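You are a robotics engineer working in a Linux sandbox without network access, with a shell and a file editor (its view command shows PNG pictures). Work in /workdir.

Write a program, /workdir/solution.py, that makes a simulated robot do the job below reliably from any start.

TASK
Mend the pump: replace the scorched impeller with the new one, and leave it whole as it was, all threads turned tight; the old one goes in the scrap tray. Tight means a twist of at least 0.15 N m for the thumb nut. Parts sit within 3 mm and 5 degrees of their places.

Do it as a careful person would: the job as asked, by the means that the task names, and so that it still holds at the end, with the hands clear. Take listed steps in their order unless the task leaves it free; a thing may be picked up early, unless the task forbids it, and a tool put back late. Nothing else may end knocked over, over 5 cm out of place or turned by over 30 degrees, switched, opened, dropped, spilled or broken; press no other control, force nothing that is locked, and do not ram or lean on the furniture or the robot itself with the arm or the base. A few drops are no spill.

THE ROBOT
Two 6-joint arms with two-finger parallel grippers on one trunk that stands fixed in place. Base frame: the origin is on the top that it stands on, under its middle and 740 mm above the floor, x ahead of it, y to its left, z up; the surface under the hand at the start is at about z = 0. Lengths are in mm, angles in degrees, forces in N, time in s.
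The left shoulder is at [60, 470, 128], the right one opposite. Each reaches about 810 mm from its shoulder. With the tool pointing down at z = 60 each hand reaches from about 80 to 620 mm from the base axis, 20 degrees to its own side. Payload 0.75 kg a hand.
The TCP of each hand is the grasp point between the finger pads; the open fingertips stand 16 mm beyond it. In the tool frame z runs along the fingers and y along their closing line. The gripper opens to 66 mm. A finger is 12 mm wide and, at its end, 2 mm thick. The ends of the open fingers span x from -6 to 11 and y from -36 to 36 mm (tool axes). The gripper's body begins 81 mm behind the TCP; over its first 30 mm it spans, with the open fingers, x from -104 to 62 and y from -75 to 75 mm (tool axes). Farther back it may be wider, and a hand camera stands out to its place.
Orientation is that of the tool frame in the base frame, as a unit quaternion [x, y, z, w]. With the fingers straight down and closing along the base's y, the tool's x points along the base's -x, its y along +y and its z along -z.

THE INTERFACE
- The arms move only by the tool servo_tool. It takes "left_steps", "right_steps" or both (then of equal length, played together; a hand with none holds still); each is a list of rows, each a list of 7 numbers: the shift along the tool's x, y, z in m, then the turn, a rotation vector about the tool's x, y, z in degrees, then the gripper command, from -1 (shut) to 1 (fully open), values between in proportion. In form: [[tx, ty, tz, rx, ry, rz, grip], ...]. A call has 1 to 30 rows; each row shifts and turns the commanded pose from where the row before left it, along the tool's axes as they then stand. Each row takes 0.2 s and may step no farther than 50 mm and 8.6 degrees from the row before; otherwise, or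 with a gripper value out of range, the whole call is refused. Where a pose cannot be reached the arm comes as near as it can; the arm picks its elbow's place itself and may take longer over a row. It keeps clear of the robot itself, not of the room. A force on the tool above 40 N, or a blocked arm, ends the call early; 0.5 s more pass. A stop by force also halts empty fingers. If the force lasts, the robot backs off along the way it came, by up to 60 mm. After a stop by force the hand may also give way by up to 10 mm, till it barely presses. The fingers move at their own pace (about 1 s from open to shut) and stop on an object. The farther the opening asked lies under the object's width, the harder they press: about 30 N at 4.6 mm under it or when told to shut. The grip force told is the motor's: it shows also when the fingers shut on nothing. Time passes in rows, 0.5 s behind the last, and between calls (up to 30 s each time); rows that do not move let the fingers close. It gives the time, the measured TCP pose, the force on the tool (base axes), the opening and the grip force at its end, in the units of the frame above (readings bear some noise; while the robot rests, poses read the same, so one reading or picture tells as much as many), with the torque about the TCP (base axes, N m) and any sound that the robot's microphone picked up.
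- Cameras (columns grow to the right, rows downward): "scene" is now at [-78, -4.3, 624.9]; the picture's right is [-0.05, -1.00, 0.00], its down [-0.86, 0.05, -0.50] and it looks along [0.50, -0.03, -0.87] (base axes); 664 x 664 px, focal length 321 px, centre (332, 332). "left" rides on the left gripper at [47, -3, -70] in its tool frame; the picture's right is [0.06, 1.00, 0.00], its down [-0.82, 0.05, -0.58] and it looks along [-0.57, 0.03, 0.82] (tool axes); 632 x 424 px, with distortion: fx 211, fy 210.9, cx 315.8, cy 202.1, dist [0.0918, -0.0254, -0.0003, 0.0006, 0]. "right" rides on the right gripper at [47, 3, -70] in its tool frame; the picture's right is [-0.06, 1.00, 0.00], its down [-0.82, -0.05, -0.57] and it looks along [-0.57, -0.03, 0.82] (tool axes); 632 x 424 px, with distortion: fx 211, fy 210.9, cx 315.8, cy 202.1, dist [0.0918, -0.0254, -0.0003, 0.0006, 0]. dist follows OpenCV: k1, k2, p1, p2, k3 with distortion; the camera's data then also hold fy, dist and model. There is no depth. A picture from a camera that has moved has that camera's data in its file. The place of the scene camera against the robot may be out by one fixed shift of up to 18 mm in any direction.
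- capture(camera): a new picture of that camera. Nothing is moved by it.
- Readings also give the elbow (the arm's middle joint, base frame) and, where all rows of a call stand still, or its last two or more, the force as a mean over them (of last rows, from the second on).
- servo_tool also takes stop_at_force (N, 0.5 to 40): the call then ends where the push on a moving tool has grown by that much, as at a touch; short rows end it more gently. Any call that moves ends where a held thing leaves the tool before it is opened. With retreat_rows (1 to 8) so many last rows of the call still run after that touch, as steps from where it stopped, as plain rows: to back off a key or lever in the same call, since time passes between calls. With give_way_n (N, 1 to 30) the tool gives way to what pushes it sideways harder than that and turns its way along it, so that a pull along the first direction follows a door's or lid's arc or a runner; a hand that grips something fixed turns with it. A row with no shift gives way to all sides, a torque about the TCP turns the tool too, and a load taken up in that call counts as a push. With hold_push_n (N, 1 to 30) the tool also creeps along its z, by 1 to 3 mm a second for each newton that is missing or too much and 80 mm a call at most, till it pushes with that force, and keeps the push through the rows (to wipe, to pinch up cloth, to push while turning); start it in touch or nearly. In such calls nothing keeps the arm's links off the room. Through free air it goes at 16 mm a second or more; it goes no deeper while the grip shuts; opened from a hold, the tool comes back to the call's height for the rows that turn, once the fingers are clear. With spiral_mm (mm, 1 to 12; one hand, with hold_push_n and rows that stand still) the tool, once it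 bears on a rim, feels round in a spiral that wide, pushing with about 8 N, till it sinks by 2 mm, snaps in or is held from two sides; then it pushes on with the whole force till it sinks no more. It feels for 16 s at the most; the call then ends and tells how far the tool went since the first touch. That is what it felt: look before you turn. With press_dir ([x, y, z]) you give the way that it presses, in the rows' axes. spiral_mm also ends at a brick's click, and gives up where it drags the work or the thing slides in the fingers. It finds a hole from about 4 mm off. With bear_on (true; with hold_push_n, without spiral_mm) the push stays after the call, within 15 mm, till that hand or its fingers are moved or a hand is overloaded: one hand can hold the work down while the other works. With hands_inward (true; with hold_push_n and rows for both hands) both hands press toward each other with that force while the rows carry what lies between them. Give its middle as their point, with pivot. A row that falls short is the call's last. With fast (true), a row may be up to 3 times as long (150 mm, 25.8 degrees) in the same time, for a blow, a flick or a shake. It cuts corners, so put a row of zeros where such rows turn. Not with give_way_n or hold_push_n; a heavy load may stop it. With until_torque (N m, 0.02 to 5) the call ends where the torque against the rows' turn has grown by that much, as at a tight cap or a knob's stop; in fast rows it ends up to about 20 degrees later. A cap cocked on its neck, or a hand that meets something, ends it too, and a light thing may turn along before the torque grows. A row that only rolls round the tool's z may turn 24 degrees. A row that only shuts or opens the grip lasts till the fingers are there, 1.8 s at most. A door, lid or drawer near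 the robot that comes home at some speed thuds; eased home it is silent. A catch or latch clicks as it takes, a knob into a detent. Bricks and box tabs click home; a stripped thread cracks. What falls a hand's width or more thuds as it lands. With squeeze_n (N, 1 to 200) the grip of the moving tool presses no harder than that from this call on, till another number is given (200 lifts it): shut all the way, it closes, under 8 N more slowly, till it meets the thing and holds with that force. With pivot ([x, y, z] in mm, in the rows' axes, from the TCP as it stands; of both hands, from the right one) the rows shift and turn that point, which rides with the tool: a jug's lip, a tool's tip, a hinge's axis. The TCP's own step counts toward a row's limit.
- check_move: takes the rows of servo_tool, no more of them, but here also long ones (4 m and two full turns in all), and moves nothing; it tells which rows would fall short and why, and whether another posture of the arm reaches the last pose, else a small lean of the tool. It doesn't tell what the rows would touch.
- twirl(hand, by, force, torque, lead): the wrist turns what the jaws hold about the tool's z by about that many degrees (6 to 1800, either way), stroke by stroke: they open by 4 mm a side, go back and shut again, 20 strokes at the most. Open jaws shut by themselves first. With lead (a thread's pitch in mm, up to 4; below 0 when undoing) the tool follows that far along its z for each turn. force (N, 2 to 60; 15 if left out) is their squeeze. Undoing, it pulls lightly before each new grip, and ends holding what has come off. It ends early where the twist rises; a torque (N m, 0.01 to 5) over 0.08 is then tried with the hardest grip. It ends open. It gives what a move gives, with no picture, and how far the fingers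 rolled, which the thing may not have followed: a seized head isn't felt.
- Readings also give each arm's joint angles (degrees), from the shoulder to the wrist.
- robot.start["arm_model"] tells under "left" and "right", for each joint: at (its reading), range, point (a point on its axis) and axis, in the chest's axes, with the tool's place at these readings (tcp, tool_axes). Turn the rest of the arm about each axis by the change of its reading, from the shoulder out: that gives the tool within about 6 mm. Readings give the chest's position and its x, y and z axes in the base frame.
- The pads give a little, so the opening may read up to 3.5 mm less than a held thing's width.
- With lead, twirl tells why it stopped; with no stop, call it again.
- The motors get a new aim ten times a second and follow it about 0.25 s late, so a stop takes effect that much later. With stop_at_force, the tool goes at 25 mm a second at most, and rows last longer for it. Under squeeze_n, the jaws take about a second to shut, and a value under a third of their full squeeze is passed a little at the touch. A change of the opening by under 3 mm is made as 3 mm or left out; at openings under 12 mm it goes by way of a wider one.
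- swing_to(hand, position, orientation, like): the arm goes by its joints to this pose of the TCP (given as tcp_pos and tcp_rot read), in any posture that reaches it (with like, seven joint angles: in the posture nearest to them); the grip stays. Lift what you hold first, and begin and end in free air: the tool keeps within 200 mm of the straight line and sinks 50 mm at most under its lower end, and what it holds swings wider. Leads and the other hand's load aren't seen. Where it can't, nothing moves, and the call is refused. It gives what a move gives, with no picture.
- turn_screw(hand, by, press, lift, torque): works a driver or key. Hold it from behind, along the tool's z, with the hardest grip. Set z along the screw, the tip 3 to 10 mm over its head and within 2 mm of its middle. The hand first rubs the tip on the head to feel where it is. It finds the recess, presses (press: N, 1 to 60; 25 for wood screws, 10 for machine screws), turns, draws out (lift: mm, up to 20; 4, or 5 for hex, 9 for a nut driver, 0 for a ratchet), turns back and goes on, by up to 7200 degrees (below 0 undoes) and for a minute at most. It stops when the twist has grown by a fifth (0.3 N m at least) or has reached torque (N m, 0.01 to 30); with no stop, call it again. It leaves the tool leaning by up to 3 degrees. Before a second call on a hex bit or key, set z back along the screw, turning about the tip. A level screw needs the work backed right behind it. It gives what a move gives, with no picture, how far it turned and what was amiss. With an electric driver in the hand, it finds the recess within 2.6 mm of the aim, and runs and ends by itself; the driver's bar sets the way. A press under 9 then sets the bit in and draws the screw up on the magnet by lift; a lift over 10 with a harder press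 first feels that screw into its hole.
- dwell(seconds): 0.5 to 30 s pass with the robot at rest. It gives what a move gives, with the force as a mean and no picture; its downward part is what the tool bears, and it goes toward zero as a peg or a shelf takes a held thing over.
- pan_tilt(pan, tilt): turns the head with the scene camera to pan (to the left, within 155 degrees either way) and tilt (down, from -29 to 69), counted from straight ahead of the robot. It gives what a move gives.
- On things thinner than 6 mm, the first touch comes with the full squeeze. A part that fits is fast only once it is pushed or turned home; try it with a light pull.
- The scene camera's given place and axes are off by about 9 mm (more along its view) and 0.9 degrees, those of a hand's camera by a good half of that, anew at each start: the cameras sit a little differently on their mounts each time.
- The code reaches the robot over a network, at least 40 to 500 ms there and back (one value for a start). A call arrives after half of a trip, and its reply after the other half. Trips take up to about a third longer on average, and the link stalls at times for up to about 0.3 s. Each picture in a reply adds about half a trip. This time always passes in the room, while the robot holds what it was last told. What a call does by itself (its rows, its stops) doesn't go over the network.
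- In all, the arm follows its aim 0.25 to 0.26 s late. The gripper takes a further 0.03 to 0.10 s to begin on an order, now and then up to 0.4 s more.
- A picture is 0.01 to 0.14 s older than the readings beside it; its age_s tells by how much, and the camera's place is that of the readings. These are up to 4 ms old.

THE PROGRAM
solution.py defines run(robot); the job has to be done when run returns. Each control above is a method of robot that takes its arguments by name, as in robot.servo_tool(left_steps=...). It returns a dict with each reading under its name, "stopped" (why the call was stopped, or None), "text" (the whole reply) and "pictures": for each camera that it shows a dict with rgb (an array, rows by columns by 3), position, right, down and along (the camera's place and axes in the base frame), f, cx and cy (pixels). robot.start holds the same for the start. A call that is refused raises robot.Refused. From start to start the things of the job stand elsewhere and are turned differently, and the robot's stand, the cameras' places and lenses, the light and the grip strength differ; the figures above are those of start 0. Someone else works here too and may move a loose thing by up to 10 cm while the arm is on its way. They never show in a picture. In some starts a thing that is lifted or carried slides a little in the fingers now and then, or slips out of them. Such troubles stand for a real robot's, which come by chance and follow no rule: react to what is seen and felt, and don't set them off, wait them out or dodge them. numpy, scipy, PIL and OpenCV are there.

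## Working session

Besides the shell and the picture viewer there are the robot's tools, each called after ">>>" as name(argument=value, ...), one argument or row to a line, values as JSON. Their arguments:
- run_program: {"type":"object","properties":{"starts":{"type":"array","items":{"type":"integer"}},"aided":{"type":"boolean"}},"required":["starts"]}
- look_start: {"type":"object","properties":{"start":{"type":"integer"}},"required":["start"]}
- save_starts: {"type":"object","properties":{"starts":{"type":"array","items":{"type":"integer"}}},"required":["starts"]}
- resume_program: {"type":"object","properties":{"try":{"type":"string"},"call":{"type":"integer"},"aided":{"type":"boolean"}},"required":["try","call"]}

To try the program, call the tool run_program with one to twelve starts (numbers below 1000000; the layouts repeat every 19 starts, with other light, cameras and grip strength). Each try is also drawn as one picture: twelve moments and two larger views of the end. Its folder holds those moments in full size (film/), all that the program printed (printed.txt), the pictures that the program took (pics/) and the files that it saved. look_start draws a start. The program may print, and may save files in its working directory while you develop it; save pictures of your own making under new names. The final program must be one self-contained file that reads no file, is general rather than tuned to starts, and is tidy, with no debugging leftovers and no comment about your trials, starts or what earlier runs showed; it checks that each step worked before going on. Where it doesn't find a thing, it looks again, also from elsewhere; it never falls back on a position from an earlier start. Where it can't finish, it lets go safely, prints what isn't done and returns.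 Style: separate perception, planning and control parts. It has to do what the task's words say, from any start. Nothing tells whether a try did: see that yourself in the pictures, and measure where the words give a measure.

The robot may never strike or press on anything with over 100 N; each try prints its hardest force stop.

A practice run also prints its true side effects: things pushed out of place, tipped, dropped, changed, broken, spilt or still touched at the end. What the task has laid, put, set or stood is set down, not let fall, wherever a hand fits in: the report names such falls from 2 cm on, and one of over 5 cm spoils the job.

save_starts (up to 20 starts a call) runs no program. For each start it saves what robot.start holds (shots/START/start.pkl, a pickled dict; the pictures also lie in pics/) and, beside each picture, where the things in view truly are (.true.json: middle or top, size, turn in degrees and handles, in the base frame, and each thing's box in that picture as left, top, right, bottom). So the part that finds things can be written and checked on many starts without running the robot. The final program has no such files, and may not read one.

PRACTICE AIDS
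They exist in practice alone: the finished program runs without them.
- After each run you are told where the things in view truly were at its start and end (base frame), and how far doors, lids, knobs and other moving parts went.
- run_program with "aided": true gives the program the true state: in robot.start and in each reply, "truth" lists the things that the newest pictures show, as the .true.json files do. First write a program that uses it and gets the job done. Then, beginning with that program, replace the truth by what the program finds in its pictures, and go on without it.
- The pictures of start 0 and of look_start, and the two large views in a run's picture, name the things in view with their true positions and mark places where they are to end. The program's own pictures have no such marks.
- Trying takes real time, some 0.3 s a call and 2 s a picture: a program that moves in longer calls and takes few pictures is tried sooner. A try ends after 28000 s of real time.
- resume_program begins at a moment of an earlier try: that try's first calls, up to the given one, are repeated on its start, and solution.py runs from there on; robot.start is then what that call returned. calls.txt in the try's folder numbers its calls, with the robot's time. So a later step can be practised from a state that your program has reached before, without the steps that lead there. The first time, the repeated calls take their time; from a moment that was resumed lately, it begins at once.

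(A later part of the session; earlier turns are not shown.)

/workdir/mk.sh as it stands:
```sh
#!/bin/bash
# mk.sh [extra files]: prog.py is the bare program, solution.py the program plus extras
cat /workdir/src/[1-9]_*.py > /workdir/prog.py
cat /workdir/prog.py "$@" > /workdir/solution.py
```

```bash
cd /workdir; sed -n 371,740p src/6_job.py
```

```text
        def over(height):
            return raised(goal, height) @ inv(hand.hold)

        self.travel(hand, over(part.entry + 22))
        self.see_pump(hand, leeway=40)
        hand.settle(over(part.entry + 20), FINE, tries=5)
        self.see_pump(hand)
        hand.move(over(part.entry + 9), step=2)
        friction, stalls = [hand.force[2]], 0
        for _ in range(80):
            self.see_pump(hand)
            miss = offset(goal, hand.load_pose)
            if miss[2] > part.entry + 2:
                friction.append(hand.force[2])
            push, home = hand.force - [0, 0, np.median(friction)], miss[2] < depth
            if home and push[2] > force:
                return
            stalls += not home and push[2] > TOUCH
            if stalls > 24:
                break
            hand.push(*plan_push(part, miss, push, home))
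        raise Mishap(f'the {part.name} sticks {miss[2]:.1f} mm over its seat')

    def press_home(self, hand, thing):
        """Presses straight on the middle of the thing, with the shut fingertips, till it is heard to snap on."""
        def snapped():
            return hand.heard.rfind('snap') > hand.heard.rfind('pop')

        part = thing.part
        grip = plan_grip(hand, self.world, thing)
        top = self.world.pose_of(thing) @ raised(grip, part.height - part.hold) @ at(x=-PAD[0])
        hand.grip(0)
        for height in (9, 2.5):
            hand.move(raised(top, height), step=4)
            self.see_pump(hand, unsure=thing)
            hand.settle(raised(top, height), FINE)
        for _ in range(30):
            miss = offset(hand.pose, top)
            if snapped() or miss[2] > 5:
                break
            sideways = giving_way(hand.force, 1) if hand.force[2] > 2 * TOUCH else .7 * miss[:2]
            hand.push([*sideways, -2.5 if hand.force[2] < PRESS else 0], .5 * miss[3:])
        hand.relax()
        hand.move(raised(top, 12), step=4, free=False)
        hand.grip(part.opening)
        if not snapped():
            raise Mishap(f'the {part.name} does not snap on')

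    def draw_off(self, hand, thing, limit):
        """Pulls the gripped thing up, with limit N at most, till it is clear of the studs.

        A pull that nears the motor's weight is ended with a tug, so that the motor stays behind.
        If the thing holds fast it is let go on its seat. Gives whether it came off.
        """
        start, seat = hand.pose, thing.seat
        for _ in range(50):
            way, pull = offset(start, hand.pose), -hand.force[2]
            if not hand.load and way[2] > 4 and pull < SNAG:
                self.carry(hand, thing, start)
            if pull > (SNAG if hand.load else limit) or not hand.load and way[2] > 9:
                break
            if seat[2, 3] + way[2] > STUD_TOP + 5:
                self.see_load(hand)
                return True
            if hand.load:
                hand.push([*(giving_way(hand.force) - .4 * way[:2]), 4])
            else:
                hand.push([*-.4 * way[:2], 2.5 if pull < HEAVY else 20])
        hand.move(start, step=3, free=False)
        hand.release(thing.part.opening)
        thing.seat = seat
        return False

    def recover(self):
        """After a mishap: frees the fingers and rises."""
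        for hand in self.hands:
            if hand.parked:
                continue
            if not hand.load:
                hand.release(min(max(hand.gap + 10, hand.gap_order), hand.OPEN))
            for lift in (45, 25):
                if hand.reaches(raised(hand.pose, lift)):
                    hand.move(raised(hand.pose, lift), step=4, free=False)
                    break


class Repair(Bench):
    """The steps of the repair. Each starts from the world as it is, so that it can be repeated."""

    worker = None

    def steps(self):
        world = self.world
        return [('find the pump', self.begin),
                *((f'take off nut {i + 1}', self.take_off_nut, nut) for i, nut in enumerate(world.nuts)),
                ('take off the housing', self.take_off_housing),
                ('put the scorched impeller in the tray', self.scrap_old_impeller),
                ('fit the new impeller', self.fit_new_impeller),
                ('put the housing back', self.fit_housing),
                *((f'tighten nut {i + 1}', self.fit_nut, nut, NUT_SEATS[i]) for i, nut in enumerate(world.nuts)),
                ('check the pump', self.inspect)]

    def attempt(self, step, *arguments, tries=10):
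        for remaining in reversed(range(tries)):
            try:
                return step(*arguments)
            except Mishap as mishap:
                if not remaining:
                    raise
                print(f'{mishap}; trying again')
                if isinstance(mishap, Slip):
                    mishap.thing.pose = self.world.landing(mishap.thing)
                try:
                    self.recover()
                    if isinstance(mishap, PumpLost):
                        self.relocate_pump()
                    if isinstance(mishap, Askew):
                        self.park(mishap.hand)
                except Mishap as second:
                    print(second)

    def begin(self):
        self.worker = self.survey()

    def hands_for(self, *poses):
        """The hands that can work at these poses, the one that does so most easily first."""
        poses = [raised(T, TIP + 50) for T in poses]
        hands = sorted(self.hands, key=lambda hand: -ease(hand, poses))
        return hands[:1] + [hand for hand in hands[1:] if ease(hand, poses) > 8]

    def put_aside(self, thing):
        self.park(self.fetch(thing, [self.worker]))

    # ---- nuts

    def nut_grip(self, hand, seat, way):
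        """The grip at the start of a stroke (way: 1 tightens, -1 undoes), in the nut's frame."""
        middle = max((0, 180), key=lambda yaw: hand.spare(self.world.pump @ seat @ tool_at(NUT.hold, yaw))[5])
        return tool_at(NUT.hold, middle + way * STROKE / 2)

    def watch_nut(self, hand, nut):
        """Measures the nut's height over its seat."""
        view = self.see_pump(hand, unsure=nut)
        fit = track_part(view, NUT, self.world.pose_of(nut), (.5, 5, 1, 1))
        if not fit.holds(.5):
            raise Mishap('the nut is not seen on its stud')
        nut.seat = raised(nut.seat, (inv(self.world.pump) @ fit.pose)[2, 3] - nut.seat[2, 3])
        return nut.seat[2, 3] - NUT_SEATS[0][2, 3]

    def reach_nut(self, hand, nut, grip):
        self.reach_on_pump(hand, nut, grip)
        self.close_in(hand, nut, grip, lambda: self.watch_nut(hand, nut))

    def stay_over(self, hand, nut, grip):
        height = self.watch_nut(hand, nut)
        goal = self.world.pose_of(nut) @ grip
        if abs(offset(hand.pose, goal)[5]) > 5:
            hand.move(goal)
        if not within(offset(hand.pose, goal), (1.3, 1.8, 2, 5)):
            hand.settle(goal, (.8, 1.2, 1.2, 2))
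            hand.relax()
        return height

    @staticmethod
    def stroke(way, rate=24):
        """The rows of one stroke on a nut and those of the way back with open fingers."""
        ahead = [(0, 0)] + [(way * rate, 0)] * (STROKE // rate) + [(0, 0)]
        back = [(0, NUT.opening)] + [(-way * 24, NUT.opening)] * (STROKE // 24) + [(0, NUT.opening)]
        return ahead, back

    def take_off_nut(self, nut):
        """Undoes the nut till it rises no more, lifts it off and parks it."""
        hand = self.worker
        if nut.seat is not None:
            grip = self.nut_grip(hand, nut.seat, -1)
            self.reach_nut(hand, nut, grip)
            heights = []
            for _ in range(30):
                hand.roll(2 * sum(self.stroke(-1), []))
                heights.append(self.stay_over(hand, nut, grip))
                if len(heights) > 2 and heights[-1] < heights[-3] + .3:
                    hand.settle(self.world.pose_of(nut) @ grip, FINE)
                    self.shut_on(hand, nut)
                    if self.draw_off(hand, nut, SNAG):
                        break
                    heights.clear()
            else:
                raise Trouble('a nut does not come off')
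        self.put_aside(nut)

    def fit_nut(self, nut, seat):
        hand = self.worker
        grip = self.nut_grip(hand, seat, 1)
        if nut.seat is None:
            self.fetch(nut, [hand])
            hand.hold = hand.hold @ at(yaw=yaw_of(inv(hand.hold) @ inv(grip)))
            self.insert(hand, seat, depth=THREAD_LENGTH + 2, force=3)
            hand.load, nut.seat = None, raised(seat, THREAD_LENGTH)
            hand.roll(sum(self.stroke(1), []))
            hand.relax()
        else:
            self.reach_nut(hand, nut, grip)
        friction = []
        for _ in range(45):
            height = self.stay_over(hand, nut, grip)
            if height > 2:
                hand.roll(2 * sum(self.stroke(1), []))
                continue
            ahead, back = self.stroke(1, rate=8)
            if hand.roll(ahead, until_torque=.15):
                friction.append(hand.twist)
                hand.roll(back)
                continue
            tight = self.tighten(hand, TIGHT + np.clip(np.median(friction or [0]), .04, .1))
            hand.release(NUT.opening)
            if tight:
                break
        else:
            raise Trouble('a nut does not run down its thread')
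        if self.watch_nut(hand, nut) > 1.5:
            raise Trouble('a nut binds over its seat')
        hand.move(raised(hand.pose, hover_lift(NUT)), step=5)

    @staticmethod
    def tighten(hand, twist):
        for _ in range(12):
            hand.roll([(3, 0)])
            if hand.twist > twist:
                return True
        return False

    # ---- housing

    def take_off_housing(self):
        housing = self.world.housing
        if housing.seat is not None:
            self.take_from_pump(self.worker, housing, HEAVY)
        self.put_aside(housing)

    def take_from_pump(self, hand, thing, limit):
        grip = plan_grip(hand, self.world, thing)
        if grip is None:
            raise Trouble(f'the {thing.part.name} is out of reach')
        self.reach_on_pump(hand, thing, grip)
        self.close_in(hand, thing, grip, lambda: self.see_pump(hand))
        self.shut_on(hand, thing)
        if not self.draw_off(hand, thing, limit):
            raise Mishap(f'the {thing.part.name} does not come off')

    def fit_housing(self):
        hand, housing = self.worker, self.world.housing
        if housing.seat is not None:
            self.take_from_pump(hand, housing, HEAVY)
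        self.insert(self.fetch(housing, [hand]), HOUSING_SEAT, depth=2, force=7.5)
        self.leave_on_pump(hand, HOUSING_SEAT)
        self.check_seat(hand, housing)

    @staticmethod
    def leave_on_pump(hand, seat):
        thing = hand.load
        hand.release(thing.part.opening)
        thing.seat = seat
        hand.move(raised(hand.pose, hover_lift(thing.part)), step=3)

    def check_seat(self, hand, thing):
        view, pose = self.see_pump(hand, unsure=thing), self.world.pose_of(thing)
        fit = track_part(view, thing.part, pose, (2, 3, 3, 3))
        if not fit.holds(.5) or not within(offset(fit.pose, pose), (2, 2.2, 3.5, 4.5)):
            raise Mishap(f'the {thing.part.name} does not sit on its seat')

    # ---- impellers

    def scrap_old_impeller(self):
        world, old, tray = self.world, self.world.old, self.world.tray
        if tray.pose is None:
            self.search(tray)
        if old.seat is not None:
            at_pump = self.hands_for(world.pose_of(old))
            hand = next((h for h in at_pump if h in self.hands_for(tray.pose)), self.worker)
            self.take_from_pump(hand, old, 2 * HEAVY)
        elif old.pose is not None:
            self.search(old)
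        for _ in range(5):
            if world.in_tray(old):
                return
            hand = self.fetch(old, self.hands_for(tray.pose), any_grip=True)
            floor = raised(upright(tray.pose), TRAY_FLOOR)
            place = plan_discard(hand, world, floor, world.blocks(old, tray))
            if place is None:
                raise Trouble('the tray is out of reach')
            self.travel(hand, raised(place, 45) @ inv(hand.hold))
            if not self.see_tray(hand):
                self.search(tray)
            elif apart(tray.pose, floor) < 20:
                self.set_down(hand, shifted(place, tray.pose[:3, 3] + [0, 0, TRAY_FLOOR] - floor[:3, 3]))
        raise Mishap('the scorched impeller is not in the tray')

    def see_tray(self, hand):
        view, tray = self.see_load(hand), self.world.tray
        fit = track_part(view, TRAY, upright(tray.pose), (15, 4, .5, 6), leeway=40)
        if fit.holds(.5, 15) and colour_share(view, TRAY, fit.pose) > .5:
            tray.pose = upright(fit.pose)
            return True
        return False

    def fit_new_impeller(self):
        world, new = self.world, self.world.new
        if new.seat is not None:
            self.take_from_pump(self.worker, new, 2 * HEAVY)
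        hand = self.fetch(new, self.hands_for(world.pump @ IMPELLER_SEAT))
        place = plan_put(hand, world, turns_of(world.pump @ IMPELLER_SEAT, 90), [])
        if place is None:
            raise Trouble('the shaft is out of reach')
        seat = inv(world.pump) @ place
        hand.heard = ''
        self.insert(hand, seat, depth=5)
        self.leave_on_pump(hand, seat)
        self.press_home(hand, new)
        self.check_seat(hand, new)

    def inspect(self):
        """Tries every nut once more, and sees to it that the scorched impeller still lies in the tray."""
        hand = self.worker
        for nut, seat in zip(self.world.nuts, NUT_SEATS):
            self.reach_nut(hand, nut, self.nut_grip(hand, seat, 1))
            self.shut_on(hand, nut)
            tight = self.tighten(hand, TIGHT + .03)
            hand.release(NUT.opening)
            hand.move(raised(hand.pose, hover_lift(NUT)), step=5)
            if not tight:
                self.fit_nut(nut, seat)
        self.scrap_old_impeller()

    def leave(self):
        """Puts down whatever is still held, right below the hand if need be, and takes the hands clear."""
        for hand in self.hands:
            with contextlib.suppress(Trouble):
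                if hand.load:
                    self.park(hand)
            try:
                if hand.load:
                    self.lower(hand, MAT_Z - 25)
                    hand.release(hand.load.part.opening)
                if not hand.parked:
                    self.recover()
                    self.rest(hand)
            except Trouble as trouble:
                print(f'The {hand.side} hand is not clear: {trouble}.')


def run(robot):
    repair = Repair(robot)
    steps = repair.steps()
    try:
        while steps:
            repair.attempt(*steps[0][1:])
            steps.pop(0)
        print('The pump is mended.')
    except Trouble as trouble:
        print(f'Giving up: {trouble}. Not done: {"; ".join(step[0] for step in steps)}.')
    repair.leave()
```

```bash
cd /workdir; cat devrun.py | head -80; cat > cfg_f.py <<'E'
_rng = np.random.default_rng(23)
FAULTS = [[('drop', s, round(float(_rng.uniform(0, .7)), 2)) for s in (1, 2, 3)] for _ in range(12)]
LAST, LEAVE, TRIES = 4, False, 10
E
rm -rf inj; mkdir inj; ./mk.sh devrun.py xinj.py cfg_f.py; python -c "import ast;ast.parse(open('solution.py').read())"
```

```text
# ---------------------------------------------------------------- dev harness
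import pickle, glob, sys, time, traceback
np.set_printoptions(precision=2, suppress=True, linewidth=200)
LOG, CALLS = [], []
TRACE = open('trace.txt', 'w')
class Rec:
    def __init__(s, robot): s._r = robot; s.n = 0; s.t = 0; s.start = robot.start; s.Refused = robot.Refused; s.truth = None
    def __getattr__(s, name):
        if name.startswith('_'): raise AttributeError(name)
        def f(**k):
            r = getattr(s._r, name)(**k); s.n += 1; s.t = r.get('t', s.t)
            CALLS.append((s.n, name, k, {a: b for a, b in r.items() if a not in ('pictures', 'truth')}))
            if name == 'capture':
                p = dict(r['pictures'][k['camera']]); p['rgb'] = cv2.imencode('.png', p['rgb'])[1]
                LOG.append(dict(n=s.n, cam=k['camera'], pic=p, truth=r.get('truth'), fits=[], where=where()))
                s.truth = r.get('truth')
            extra = [l for l in r['text'].split('\n') if l and not l.startswith(('left', 'right', 'chest', 'head', 't:'))]
            if name == 'servo_tool' and (extra or r['stopped']): say('REPLY', r['stopped'], extra)
            return r
        return f
ROBOT = None
def where():
    return '>'.join(f.name for f in traceback.extract_stack() if f.filename == where.__code__.co_filename and f.name not in ('where', 'f', 'run', 'attempt', 'w', '<lambda>', 'look', 'devmain'))
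def say(*a): print(f'[{ROBOT.n} t{ROBOT.t:.0f} p{len(LOG) - 1}]', *a, file=TRACE, flush=True)
def six(T): return np.r_[T[:3, 3], np.degrees(rotvec(T[:3, :3]))]
def spy(owner, name, before=None, after=None):
    g = owner[name] if isinstance(owner, dict) else getattr(owner, name)
    static = not isinstance(owner, dict) and isinstance(owner.__dict__.get(name), staticmethod)
    def w(*a, **k):
        b = before(*a, **k) if before else None
        r = g(*a, **k)
        if after: after(r, b, *a, **k)
        return r
    if isinstance(owner, dict): owner[name] = w
    else: setattr(owner, name, staticmethod(w) if static else w)
def logfit(kind, view, fit, name, ref=None, shape=None):
    if LOG and fit.pose is not None:
        LOG[-1]['fits'].append(dict(kind=kind, name=name, cam=view.pose.copy(), pose=fit.pose, ref=ref, share=fit.share, count=fit.count, pix=outline(view, shape, fit.pose)[1].astype(np.float32)))
    say('   ', kind, name, round(fit.share, 2), fit.count, '' if fit.pose is None else offset(ref, fit.pose) if ref is not None else six(fit.pose))
G = globals()
spy(G, 'track_pump', after=lambda r, b, v, s, p, leeway=0: logfit('pump', v, r, leeway, p, s))
spy(G, 'track_part', after=lambda r, b, v, part, p, *a, **k: logfit('track', v, r, part.name, p, part.shape))
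spy(G, 'find_part', after=lambda r, b, v, part, p: logfit('find', v, r, part.name, None, part.shape))
spy(G, 'find_pump', after=lambda r, b, v, s, *a: logfit('findpump', v, r, '', None, s))
spy(G, 'colour_share', after=lambda r, b, *a: say('    colour', round(r, 2)))
spy(G, 'find_fingers', after=lambda r, b, *a: say('fingers', round(r.share, 2), six(r.pose)))
spy(G, 'plan_set_down', after=lambda r, b, h, w, s, *a: say('parking', s[:3, 3], None if r is None else round(tilt_of(r))))
def hs(h): return f'{h.side[0]} tip {apply(h.pose, [0, 0, TIP])} F{h.force} gap {h.gap}'
def lookafter(v, b, h, **k): LOG[-1].update(pose=h.pose, mount=h.mount, gap=h.gap, hold=h.hold if h.load else None, q=h.q)
spy(Hand, 'look', after=lookafter)
spy(Hand, 'settle', before=lambda h, *a, **k: ROBOT.n, after=lambda r, b, h, T, *a, **k: say('  settle', ROBOT.n - b, offset(T, h.pose), h.force))
spy(Hand, 'follow', after=lambda r, b, h, P, *a, **k: say('  follow', len(P), hs(h), 'err', offset(P[-1], h.pose)[:3], 'j', np.degrees(h.q).round()))
spy(Hand, 'push', after=lambda r, b, h, d, t=(0, 0, 0): say("  push", np.array(d), np.array(t), hs(h)))
spy(Hand, 'roll', after=lambda r, b, h, s, **k: say('  roll', len(s), s[-1], r, 'twist', h.twist, hs(h)))
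spy(Repair, 'watch_nut', after=lambda r, b, *a: say('  nut height', round(r, 2)))
def load_err(s, h):
    T = [t for t in ROBOT.truth or [] if 'centre' in t]; m = [t for t in T if t['name'] == 'pump motor']; c = [t for t in T if h.load.part.name in t['name']]
    if not m or not c: return ''
    est = apply(inv(s.world.pump) @ h.load_pose, [-6.2, 0, 28.1] if h.load.part is HOUSING else [0, 0, h.load.part.height / 2])
    true = [apply(inv(at(*m[0]['centre'][:2], 0, m[0]['yaw'] + 90)), t['centre']) + [.7, 0, 0] for t in c]
    return 'err ' + str(min((est - t for t in true), key=np.linalg.norm).round(1))
spy(Bench, 'see_pump', after=lambda r, b, s, h, *a, **k: h.load and say('  load', (inv(s.world.pump) @ h.load_pose)[:3, 3], 'tilt', round(tilt_of(h.load_pose), 1), load_err(s, h)))
for n in ('engage', 'search', 'pick_up', 'park', 'set_down', 'insert', 'press_home', 'close_in', 'draw_off', 'recover', 'leave_on_pump', 'rest'):
    spy(Repair if n in Repair.__dict__ else Bench, n, before=lambda *a, n=n, **k: say(n.upper()))
_print = print
def print(*a, **k):
    _print(*a, **k)
    if 'file' not in k: say('PRINT', *a); _print(f'   (call {ROBOT.n}, pic {len(LOG) - 1})')
CONST = {k: v for k, v in G.items() if isinstance(v, Part)}
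def freeze(v, memo):
    if isinstance(v, Rec): return ('@robot',)
    if isinstance(v, Block): return ('@block', tuple(v))
    if isinstance(v, Part): return ('@const', [k for k in CONST if CONST[k] is v][0])
    if isinstance(v, list): return [freeze(x, memo) for x in v]
    if type(v).__name__ in ('Repair', 'World', 'Thing', 'Hand', 'Arm'):
        if id(v) in memo: return ('@ref', id(v))
        memo.add(id(v)); return ('@obj', type(v).__name__, id(v), {k: freeze(x, memo) for k, x in v.__dict__.items()})
    return v
```

>>> run_program(
  starts=[147,148,149,150,151,152,153,154,155,156,157,158],
  aided=true,
)

```text
start 147: the program crashed; ended at 0 s after 0 calls; force stops 0; side effects: none; picture: runs/067_start147/film.png
truly, at the start (base frame, mm): pump housing middle [273.0, 20.0, 113.0], turned -90.0 degrees; new impeller middle [163.0, -43.0, 14.0], turned -61.0 degrees; thumb nut middle [327.0, 20.0, 118.0], turned -90.0 degrees; thumb nut middle [259.0, 63.0, 118.0], turned -90.0 degrees; thumb nut middle [259.0, -24.0, 118.0], turned -90.0 degrees; scorched impeller middle [279.0, 20.0, 98.0], turned -90.0 degrees; pump scrap top [281.0, -195.0, 15.0], turned -90.0 degrees; pump motor middle [280.0, 20.0, 67.0], turned -90.0 degrees; scrap tray middle [281.0, -195.0, 25.0], turned -90.0 degrees; pump job board middle [341.0, 20.0, 17.0], turned -90.0 degrees; pump leaflet middle [611.0, -250.0, 133.0], turned -90.0 degrees
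truly, at the end (base frame, mm): pump housing middle [273.0, 20.0, 113.0], turned -90.0 degrees; new impeller middle [163.0, -43.0, 14.0], turned -61.0 degrees; thumb nut middle [327.0, 20.0, 118.0], turned -90.0 degrees; thumb nut middle [259.0, 63.0, 118.0], turned -90.0 degrees; thumb nut middle [259.0, -24.0, 118.0], turned -90.0 degrees; scorched impeller middle [279.0, 20.0, 98.0], turned -90.0 degrees; pump scrap top [281.0, -195.0, 15.0], turned -90.0 degrees; pump motor middle [280.0, 20.0, 67.0], turned -90.0 degrees; scrap tray middle [281.0, -195.0, 25.0], turned -90.0 degrees; pump job board middle [341.0, 20.0, 17.0], turned -90.0 degrees; pump leaflet middle [611.0, -250.0, 133.0], turned -90.0 degrees
Traceback (most recent call last):
  File "solution.py", line 2292, in run
    if RESUME:
       ^^^^^^
NameError: name 'RESUME' is not defined

start 148: the program crashed; ended at 0 s after 0 calls; force stops 0; side effects: none; picture: runs/067_start148/film.png
truly, at the start (base frame, mm): pump housing middle [273.0, -30.0, 113.0], turned -90.0 degrees; new impeller middle [195.0, 146.0, 20.0], turned 101.0 degrees; thumb nut middle [327.0, -30.0, 118.0], turned -90.0 degrees; thumb nut middle [259.0, 13.0, 118.0], turned -90.0 degrees; thumb nut middle [259.0, -74.0, 118.0], turned -90.0 degrees; pump scrap top [281.0, -245.0, 15.0], turned -90.0 degrees; scrap tray middle [281.0, -245.0, 25.0], turned -90.0 degrees; pump motor middle [280.0, -30.0, 67.0], turned -90.0 degrees; pump job board middle [341.0, -30.0, 17.0], turned -90.0 degrees; pump leaflet middle [620.0, -305.0, 133.0], turned -89.0 degrees
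truly, at the end (base frame, mm): pump housing middle [273.0, -30.0, 113.0], turned -90.0 degrees; new impeller middle [195.0, 146.0, 20.0], turned 101.0 degrees; thumb nut middle [327.0, -30.0, 118.0], turned -90.0 degrees; thumb nut middle [259.0, 13.0, 118.0], turned -90.0 degrees; thumb nut middle [259.0, -74.0, 118.0], turned -90.0 degrees; pump scrap top [281.0, -245.0, 15.0], turned -90.0 degrees; scrap tray middle [281.0, -245.0, 25.0], turned -90.0 degrees; pump motor middle [280.0, -30.0, 67.0], turned -90.0 degrees; pump job board middle [341.0, -30.0, 17.0], turned -90.0 degrees; pump leaflet middle [620.0, -305.0, 133.0], turned -89.0 degrees
Traceback (most recent call last):
  File "solution.py", line 2292, in run
    if RESUME:
       ^^^^^^
NameError: name 'RESUME' is not defined

start 149: the program crashed; ended at 0 s after 0 calls; force stops 0; side effects: none; picture: runs/067_start149/film.png
truly, at the start (base frame, mm): pump housing middle [273.0, -80.0, 113.0], turned -90.0 degrees; new impeller middle [159.0, -28.0, 13.0], turned 77.0 degrees; thumb nut middle [327.0, -80.0, 118.0], turned -90.0 degrees; thumb nut middle [259.0, -36.0, 118.0], turned -90.0 degrees; thumb nut middle [259.0, -123.0, 118.0], turned -90.0 degrees; pump scrap top [281.0, -295.0, 15.0], turned -90.0 degrees; scrap tray middle [281.0, -295.0, 25.0], turned -90.0 degrees; pump motor middle [280.0, -80.0, 67.0], turned -90.0 degrees; pump job board middle [341.0, -80.0, 17.0], turned -90.0 degrees; pump leaflet middle [613.0, -329.0, 133.0], turned -89.0 degrees
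truly, at the end (base frame, mm): pump housing middle [273.0, -80.0, 113.0], turned -90.0 degrees; new impeller middle [159.0, -28.0, 13.0], turned 77.0 degrees; thumb nut middle [327.0, -80.0, 118.0], turned -90.0 degrees; thumb nut middle [259.0, -36.0, 118.0], turned -90.0 degrees; thumb nut middle [259.0, -123.0, 118.0], turned -90.0 degrees; pump scrap top [281.0, -295.0, 15.0], turned -90.0 degrees; scrap tray middle [281.0, -295.0, 25.0], turned -90.0 degrees; pump motor middle [280.0, -80.0, 67.0], turned -90.0 degrees; pump job board middle [341.0, -80.0, 17.0], turned -90.0 degrees; pump leaflet middle [613.0, -329.0, 133.0], turned -89.0 degrees
Traceback (most recent call last):
  File "solution.py", line 2292, in run
    if RESUME:
       ^^^^^^
NameError: name 'RESUME' is not defined

start 150: the program crashed; ended at 0 s after 0 calls; force stops 0; side effects: none; picture: runs/067_start150/film.png
truly, at the start (base frame, mm): pump housing middle [273.0, 20.0, 113.0], turned -90.0 degrees; new impeller middle [280.0, 200.0, 20.0], turned 152.0 degrees; thumb nut middle [327.0, 20.0, 118.0], turned -90.0 degrees; thumb nut middle [259.0, 64.0, 118.0], turned -90.0 degrees; thumb nut middle [259.0, -23.0, 118.0], turned -90.0 degrees; scorched impeller middle [279.0, 20.0, 98.0], turned -90.0 degrees; pump scrap top [281.0, -195.0, 15.0], turned -90.0 degrees; pump motor middle [280.0, 20.0, 67.0], turned -90.0 degrees; scrap tray middle [281.0, -195.0, 25.0], turned -90.0 degrees; pump job board middle [341.0, 20.0, 17.0], turned -90.0 degrees; pump leaflet middle [613.0, -238.0, 133.0], turned -91.0 degrees
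truly, at the end (base frame, mm): pump housing middle [273.0, 20.0, 113.0], turned -90.0 degrees; new impeller middle [280.0, 200.0, 20.0], turned 152.0 degrees; thumb nut middle [327.0, 20.0, 118.0], turned -90.0 degrees; thumb nut middle [259.0, 64.0, 118.0], turned -90.0 degrees; thumb nut middle [259.0, -23.0, 118.0], turned -90.0 degrees; scorched impeller middle [279.0, 20.0, 98.0], turned -90.0 degrees; pump scrap top [281.0, -195.0, 15.0], turned -90.0 degrees; pump motor middle [280.0, 20.0, 67.0], turned -90.0 degrees; scrap tray middle [281.0, -195.0, 25.0], turned -90.0 degrees; pump job board middle [341.0, 20.0, 17.0], turned -90.0 degrees; pump leaflet middle [613.0, -238.0, 133.0], turned -91.0 degrees
Traceback (most recent call last):
  File "solution.py", line 2292, in run
    if RESUME:
       ^^^^^^
NameError: name 'RESUME' is not defined

start 151: the program crashed; ended at 0 s after 0 calls; force stops 0; side effects: none; picture: runs/067_start151/film.png
truly, at the start (base frame, mm): pump housing middle [273.0, 20.0, 113.0], turned -90.0 degrees; new impeller middle [178.0, 132.0, 18.0], turned -4.0 degrees; thumb nut middle [327.0, 20.0, 118.0], turned -90.0 degrees; thumb nut middle [259.0, 63.0, 118.0], turned -90.0 degrees; thumb nut middle [259.0, -24.0, 118.0], turned -90.0 degrees; pump scrap top [281.0, -195.0, 15.0], turned -90.0 degrees; scrap tray middle [281.0, -195.0, 25.0], turned -90.0 degrees; pump motor middle [280.0, 20.0, 67.0], turned -90.0 degrees; pump job board middle [341.0, 20.0, 17.0], turned -90.0 degrees; pump leaflet middle [611.0, -250.0, 133.0], turned -90.0 degrees
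truly, at the end (base frame, mm): pump housing middle [273.0, 20.0, 113.0], turned -90.0 degrees; new impeller middle [178.0, 132.0, 18.0], turned -4.0 degrees; thumb nut middle [327.0, 20.0, 118.0], turned -90.0 degrees; thumb nut middle [259.0, 63.0, 118.0], turned -90.0 degrees; thumb nut middle [259.0, -24.0, 118.0], turned -90.0 degrees; pump scrap top [281.0, -195.0, 15.0], turned -90.0 degrees; scrap tray middle [281.0, -195.0, 25.0], turned -90.0 degrees; pump motor middle [280.0, 20.0, 67.0], turned -90.0 degrees; pump job board middle [341.0, 20.0, 17.0], turned -90.0 degrees; pump leaflet middle [611.0, -250.0, 133.0], turned -90.0 degrees
Traceback (most recent call last):
  File "solution.py", line 2292, in run
    if RESUME:
       ^^^^^^
NameError: name 'RESUME' is not defined

start 152: the program crashed; ended at 0 s after 0 calls; force stops 0; side effects: none; picture: runs/067_start152/film.png
truly, at the start (base frame, mm): pump housing middle [273.0, 20.0, 113.0], turned -90.0 degrees; new impeller middle [230.0, 237.0, 20.0], turned 24.0 degrees; thumb nut middle [327.0, 20.0, 118.0], turned -90.0 degrees; thumb nut middle [259.0, 64.0, 118.0], turned -90.0 degrees; thumb nut middle [259.0, -23.0, 118.0], turned -90.0 degrees; scorched impeller middle [279.0, 20.0, 98.0], turned -90.0 degrees; pump scrap top [281.0, -195.0, 15.0], turned -90.0 degrees; pump motor middle [280.0, 20.0, 67.0], turned -90.0 degrees; pump job board middle [341.0, 20.0, 17.0], turned -90.0 degrees; scrap tray middle [281.0, -195.0, 25.0], turned -90.0 degrees; pump leaflet middle [611.0, -250.0, 133.0], turned -90.0 degrees
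truly, at the end (base frame, mm): pump housing middle [273.0, 20.0, 113.0], turned -90.0 degrees; new impeller middle [230.0, 237.0, 20.0], turned 24.0 degrees; thumb nut middle [327.0, 20.0, 118.0], turned -90.0 degrees; thumb nut middle [259.0, 64.0, 118.0], turned -90.0 degrees; thumb nut middle [259.0, -23.0, 118.0], turned -90.0 degrees; scorched impeller middle [279.0, 20.0, 98.0], turned -90.0 degrees; pump scrap top [281.0, -195.0, 15.0], turned -90.0 degrees; pump motor middle [280.0, 20.0, 67.0], turned -90.0 degrees; pump job board middle [341.0, 20.0, 17.0], turned -90.0 degrees; scrap tray middle [281.0, -195.0, 25.0], turned -90.0 degrees; pump leaflet middle [611.0, -250.0, 133.0], turned -90.0 degrees
Traceback (most recent call last):
  File "solution.py", line 2292, in run
    if RESUME:
       ^^^^^^
NameError: name 'RESUME' is not defined

start 153: the program crashed; ended at 0 s after 0 calls; force stops 0; side effects: none; picture: runs/067_start153/film.png
truly, at the start (base frame, mm): pump housing middle [273.0, -80.0, 113.0], turned -90.0 degrees; new impeller middle [203.0, 127.0, 20.0], turned 153.0 degrees; thumb nut middle [327.0, -80.0, 118.0], turned -90.0 degrees; thumb nut middle [259.0, -37.0, 118.0], turned -90.0 degrees; thumb nut middle [259.0, -124.0, 118.0], turned -90.0 degrees; pump scrap top [281.0, -295.0, 15.0], turned -90.0 degrees; pump motor middle [280.0, -80.0, 67.0], turned -90.0 degrees; scrap tray middle [281.0, -295.0, 25.0], turned -90.0 degrees; pump job board middle [341.0, -80.0, 17.0], turned -90.0 degrees; pump leaflet middle [615.0, -415.0, 133.0], turned -90.0 degrees
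truly, at the end (base frame, mm): pump housing middle [273.0, -80.0, 113.0], turned -90.0 degrees; new impeller middle [203.0, 127.0, 20.0], turned 153.0 degrees; thumb nut middle [327.0, -80.0, 118.0], turned -90.0 degrees; thumb nut middle [259.0, -37.0, 118.0], turned -90.0 degrees; thumb nut middle [259.0, -124.0, 118.0], turned -90.0 degrees; pump scrap top [281.0, -295.0, 15.0], turned -90.0 degrees; pump motor middle [280.0, -80.0, 67.0], turned -90.0 degrees; scrap tray middle [281.0, -295.0, 25.0], turned -90.0 degrees; pump job board middle [341.0, -80.0, 17.0], turned -90.0 degrees; pump leaflet middle [615.0, -415.0, 133.0], turned -90.0 degrees
Traceback (most recent call last):
  File "solution.py", line 2292, in run
    if RESUME:
       ^^^^^^
NameError: name 'RESUME' is not defined

start 154: the program crashed; ended at 0 s after 0 calls; force stops 0; side effects: none; picture: runs/067_start154/film.png
truly, at the start (base frame, mm): pump housing middle [273.0, -130.0, 113.0], turned -90.0 degrees; new impeller middle [191.0, 83.0, 20.0], turned 159.0 degrees; thumb nut middle [327.0, -130.0, 118.0], turned -90.0 degrees; thumb nut middle [259.0, -87.0, 118.0], turned -90.0 degrees; thumb nut middle [259.0, -174.0, 118.0], turned -90.0 degrees; pump scrap top [281.0, -345.0, 15.0], turned -90.0 degrees; scrap tray middle [281.0, -345.0, 25.0], turned -90.0 degrees; pump motor middle [280.0, -130.0, 67.0], turned -90.0 degrees; pump job board middle [341.0, -130.0, 17.0], turned -90.0 degrees; pump leaflet middle [611.0, -400.0, 133.0], turned -90.0 degrees
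truly, at the end (base frame, mm): pump housing middle [273.0, -130.0, 113.0], turned -90.0 degrees; new impeller middle [191.0, 83.0, 20.0], turned 159.0 degrees; thumb nut middle [327.0, -130.0, 118.0], turned -90.0 degrees; thumb nut middle [259.0, -87.0, 118.0], turned -90.0 degrees; thumb nut middle [259.0, -174.0, 118.0], turned -90.0 degrees; pump scrap top [281.0, -345.0, 15.0], turned -90.0 degrees; scrap tray middle [281.0, -345.0, 25.0], turned -90.0 degrees; pump motor middle [280.0, -130.0, 67.0], turned -90.0 degrees; pump job board middle [341.0, -130.0, 17.0], turned -90.0 degrees; pump leaflet middle [611.0, -400.0, 133.0], turned -90.0 degrees
Traceback (most recent call last):
  File "solution.py", line 2292, in run
    if RESUME:
       ^^^^^^
NameError: name 'RESUME' is not defined

start 155: the program crashed; ended at 0 s after 0 calls; force stops 0; side effects: none; picture: runs/067_start155/film.png
truly, at the start (base frame, mm): pump housing middle [273.0, -130.0, 113.0], turned -90.0 degrees; new impeller middle [158.0, -56.0, 13.0], turned -51.0 degrees; thumb nut middle [327.0, -130.0, 118.0], turned -90.0 degrees; thumb nut middle [259.0, -86.0, 118.0], turned -90.0 degrees; thumb nut middle [259.0, -173.0, 118.0], turned -90.0 degrees; pump scrap top [281.0, -345.0, 15.0], turned -90.0 degrees; scrap tray middle [281.0, -345.0, 25.0], turned -90.0 degrees; pump leaflet middle [611.0, -400.0, 133.0], turned -90.0 degrees
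truly, at the end (base frame, mm): pump housing middle [273.0, -130.0, 113.0], turned -90.0 degrees; new impeller middle [158.0, -56.0, 13.0], turned -51.0 degrees; thumb nut middle [327.0, -130.0, 118.0], turned -90.0 degrees; thumb nut middle [259.0, -86.0, 118.0], turned -90.0 degrees; thumb nut middle [259.0, -173.0, 118.0], turned -90.0 degrees; pump scrap top [281.0, -345.0, 15.0], turned -90.0 degrees; scrap tray middle [281.0, -345.0, 25.0], turned -90.0 degrees; pump leaflet middle [611.0, -400.0, 133.0], turned -90.0 degrees
Traceback (most recent call last):
  File "solution.py", line 2292, in run
    if RESUME:
       ^^^^^^
NameError: name 'RESUME' is not defined

start 156: the program crashed; ended at 0 s after 0 calls; force stops 0; side effects: none; picture: runs/067_start156/film.png
truly, at the start (base frame, mm): pump housing middle [273.0, 20.0, 113.0], turned -90.0 degrees; new impeller middle [166.0, 72.0, 14.0], turned -67.0 degrees; thumb nut middle [327.0, 20.0, 118.0], turned -90.0 degrees; thumb nut middle [259.0, 63.0, 118.0], turned -90.0 degrees; thumb nut middle [259.0, -24.0, 118.0], turned -90.0 degrees; scorched impeller middle [279.0, 20.0, 98.0], turned -90.0 degrees; pump scrap top [281.0, -195.0, 15.0], turned -90.0 degrees; pump motor middle [280.0, 20.0, 67.0], turned -90.0 degrees; pump job board middle [341.0, 20.0, 17.0], turned -90.0 degrees; scrap tray middle [281.0, -195.0, 25.0], turned -90.0 degrees; pump leaflet middle [611.0, -250.0, 133.0], turned -90.0 degrees
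truly, at the end (base frame, mm): pump housing middle [273.0, 20.0, 113.0], turned -90.0 degrees; new impeller middle [166.0, 72.0, 14.0], turned -67.0 degrees; thumb nut middle [327.0, 20.0, 118.0], turned -90.0 degrees; thumb nut middle [259.0, 63.0, 118.0], turned -90.0 degrees; thumb nut middle [259.0, -24.0, 118.0], turned -90.0 degrees; scorched impeller middle [279.0, 20.0, 98.0], turned -90.0 degrees; pump scrap top [281.0, -195.0, 15.0], turned -90.0 degrees; pump motor middle [280.0, 20.0, 67.0], turned -90.0 degrees; pump job board middle [341.0, 20.0, 17.0], turned -90.0 degrees; scrap tray middle [281.0, -195.0, 25.0], turned -90.0 degrees; pump leaflet middle [611.0, -250.0, 133.0], turned -90.0 degrees
Traceback (most recent call last):
  File "solution.py", line 2292, in run
    if RESUME:
       ^^^^^^
NameError: name 'RESUME' is not defined

start 157: the program crashed; ended at 0 s after 0 calls; force stops 0; side effects: none; picture: runs/067_start157/film.png
truly, at the start (base frame, mm): pump housing middle [273.0, 20.0, 113.0], turned -90.0 degrees; new impeller middle [246.0, 152.0, 20.0], turned -61.0 degrees; thumb nut middle [327.0, 20.0, 118.0], turned -90.0 degrees; thumb nut middle [259.0, 64.0, 118.0], turned -90.0 degrees; thumb nut middle [259.0, -23.0, 118.0], turned -90.0 degrees; scorched impeller middle [279.0, 20.0, 98.0], turned -90.0 degrees; pump scrap top [281.0, -195.0, 15.0], turned -90.0 degrees; scrap tray middle [281.0, -195.0, 25.0], turned -90.0 degrees; pump motor middle [280.0, 20.0, 67.0], turned -90.0 degrees; pump job board middle [341.0, 20.0, 17.0], turned -90.0 degrees; pump leaflet middle [617.0, -271.0, 133.0], turned -89.0 degrees
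truly, at the end (base frame, mm): pump housing middle [273.0, 20.0, 113.0], turned -90.0 degrees; new impeller middle [246.0, 152.0, 20.0], turned -61.0 degrees; thumb nut middle [327.0, 20.0, 118.0], turned -90.0 degrees; thumb nut middle [259.0, 64.0, 118.0], turned -90.0 degrees; thumb nut middle [259.0, -23.0, 118.0], turned -90.0 degrees; scorched impeller middle [279.0, 20.0, 98.0], turned -90.0 degrees; pump scrap top [281.0, -195.0, 15.0], turned -90.0 degrees; scrap tray middle [281.0, -195.0, 25.0], turned -90.0 degrees; pump motor middle [280.0, 20.0, 67.0], turned -90.0 degrees; pump job board middle [341.0, 20.0, 17.0], turned -90.0 degrees; pump leaflet middle [617.0, -271.0, 133.0], turned -89.0 degrees
Traceback (most recent call last):
  File "solution.py", line 2292, in run
    if RESUME:
       ^^^^^^
NameError: name 'RESUME' is not defined

start 158: the program crashed; ended at 0 s after 0 calls; force stops 0; side effects: none; picture: runs/067_start158/film.png
truly, at the start (base frame, mm): pump housing middle [273.0, -130.0, 113.0], turned -90.0 degrees; new impeller middle [231.0, 47.0, 20.0], turned 16.0 degrees; thumb nut middle [327.0, -130.0, 118.0], turned -90.0 degrees; thumb nut middle [259.0, -86.0, 118.0], turned -90.0 degrees; thumb nut middle [259.0, -173.0, 118.0], turned -90.0 degrees; pump scrap top [281.0, -345.0, 15.0], turned -90.0 degrees; scrap tray middle [281.0, -345.0, 25.0], turned -90.0 degrees; pump motor middle [280.0, -130.0, 67.0], turned -90.0 degrees; pump job board middle [341.0, -130.0, 17.0], turned -90.0 degrees; pump leaflet middle [617.0, -405.0, 133.0], turned -90.0 degrees
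truly, at the end (base frame, mm): pump housing middle [273.0, -130.0, 113.0], turned -90.0 degrees; new impeller middle [231.0, 47.0, 20.0], turned 16.0 degrees; thumb nut middle [327.0, -130.0, 118.0], turned -90.0 degrees; thumb nut middle [259.0, -86.0, 118.0], turned -90.0 degrees; thumb nut middle [259.0, -173.0, 118.0], turned -90.0 degrees; pump scrap top [281.0, -345.0, 15.0], turned -90.0 degrees; scrap tray middle [281.0, -345.0, 25.0], turned -90.0 degrees; pump motor middle [280.0, -130.0, 67.0], turned -90.0 degrees; pump job board middle [341.0, -130.0, 17.0], turned -90.0 degrees; pump leaflet middle [617.0, -405.0, 133.0], turned -90.0 degrees
Traceback (most recent call last):
  File "solution.py", line 2292, in run
    if RESUME:
       ^^^^^^
NameError: name 'RESUME' is not defined
```

```bash
cd /workdir; cat cfg.py; sed -n 80,140p devrun.py; rm -rf inj; mkdir inj; ./mk.sh devrun.py cfg.py xinj.py cfg_f.py; python -m pyflakes solution.py 2>/dev/null | head
```

```text
RESUME, LAST, TRIES, LEAVE = None, 99, 10, True
    return v
def thaw(v, memo):
    if isinstance(v, list): return [thaw(x, memo) for x in v]
    if isinstance(v, tuple) and v and isinstance(v[0], str):
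        if v[0] == '@robot': return ROBOT
        if v[0] == '@block': return Block(*v[1])
        if v[0] == '@const': return CONST[v[1]]
        if v[0] == '@ref': return memo[v[1]]
        if v[0] == '@obj':
            o = memo[v[2]] = object.__new__(G[v[1]]); o.__dict__.update({k: thaw(x, memo) for k, x in v[3].items()}); return o
    return v
def truth_line():
    return '; '.join(f"{t['name'][-9:]} {t['centre']} y{t['yaw']} t{t['tilt']}" for t in ROBOT.truth or [] if 'centre' in t and t['name'] not in ('pump leaflet', 'pump job board'))
def run(robot):
    global ROBOT
    ROBOT = Rec(robot); first = 0; t0 = time.time()
    if RESUME:
        def miss(c):
            n = pickle.load(open(f'/workdir/runs/{c[0]}/cp{c[1]}.pkl', 'rb'))[0]
            r = [x for x in pickle.load(open(f'/workdir/runs/{c[0]}/calls.pkl', 'rb')) if x[0] == n][0]
            if r[1] != 'capture': return abs(r[3]['t'] - robot.start.get('t', 1e9))
            l = [l for l in pickle.load(open(f'/workdir/runs/{c[0]}/log.pkl', 'rb')) if l['n'] == n][0]
            p = robot.start['pictures'].get(l['cam'])
            return np.linalg.norm(np.subtract(l['pic']['position'], p['position'])) if p else 1e9
        name, first, last, *faults = min(RESUME, key=miss) if len(RESUME) > 1 else RESUME[0]
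        G['LAST'] = last; _print('RESUMING', name, first)
        if 'FAULT' in G: FAULT[0] = faults
        ROBOT.n, state = pickle.load(open(f'/workdir/runs/{name}/cp{first}.pkl', 'rb')); repair = thaw(state, {}); repair.world.__dict__.setdefault('snags', [])
        if 'walls' not in repair.world.__dict__:
            repair.world.walls = [Block(at(), 2000, 45), *[Block(at(*h.arm.points[0]), 2000, 85) for h in repair.hands]]; repair.world.note_leaflet()
        for h in repair.hands: h.arm.limits[4, 0] = np.radians(15)
    else: repair = Repair(ROBOT)
    try:
        for i, step in enumerate(repair.steps()[:LAST]):
            if i < first: continue
            pickle.dump((ROBOT.n, freeze(repair, set())), open(f'cp{i}.pkl', 'wb'))
            say('=====', i, step[0], truth_line()); _print(i, step[0], 'call', ROBOT.n, end=' | ')
            repair.attempt(*step[1:], tries=TRIES)
        pickle.dump((ROBOT.n, freeze(repair, set())), open(f'cp{i + 1}.pkl', 'wb'))
        print('DONE', ROBOT.t, round(time.time() - t0))
    except Trouble as e:
        print('GIVING UP', e); say(traceback.format_exc())
    finally:
        pickle.dump(LOG, open('log.pkl', 'wb')); pickle.dump(CALLS, open('calls.pkl', 'wb'))
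    if LEAVE: repair.leave()
```

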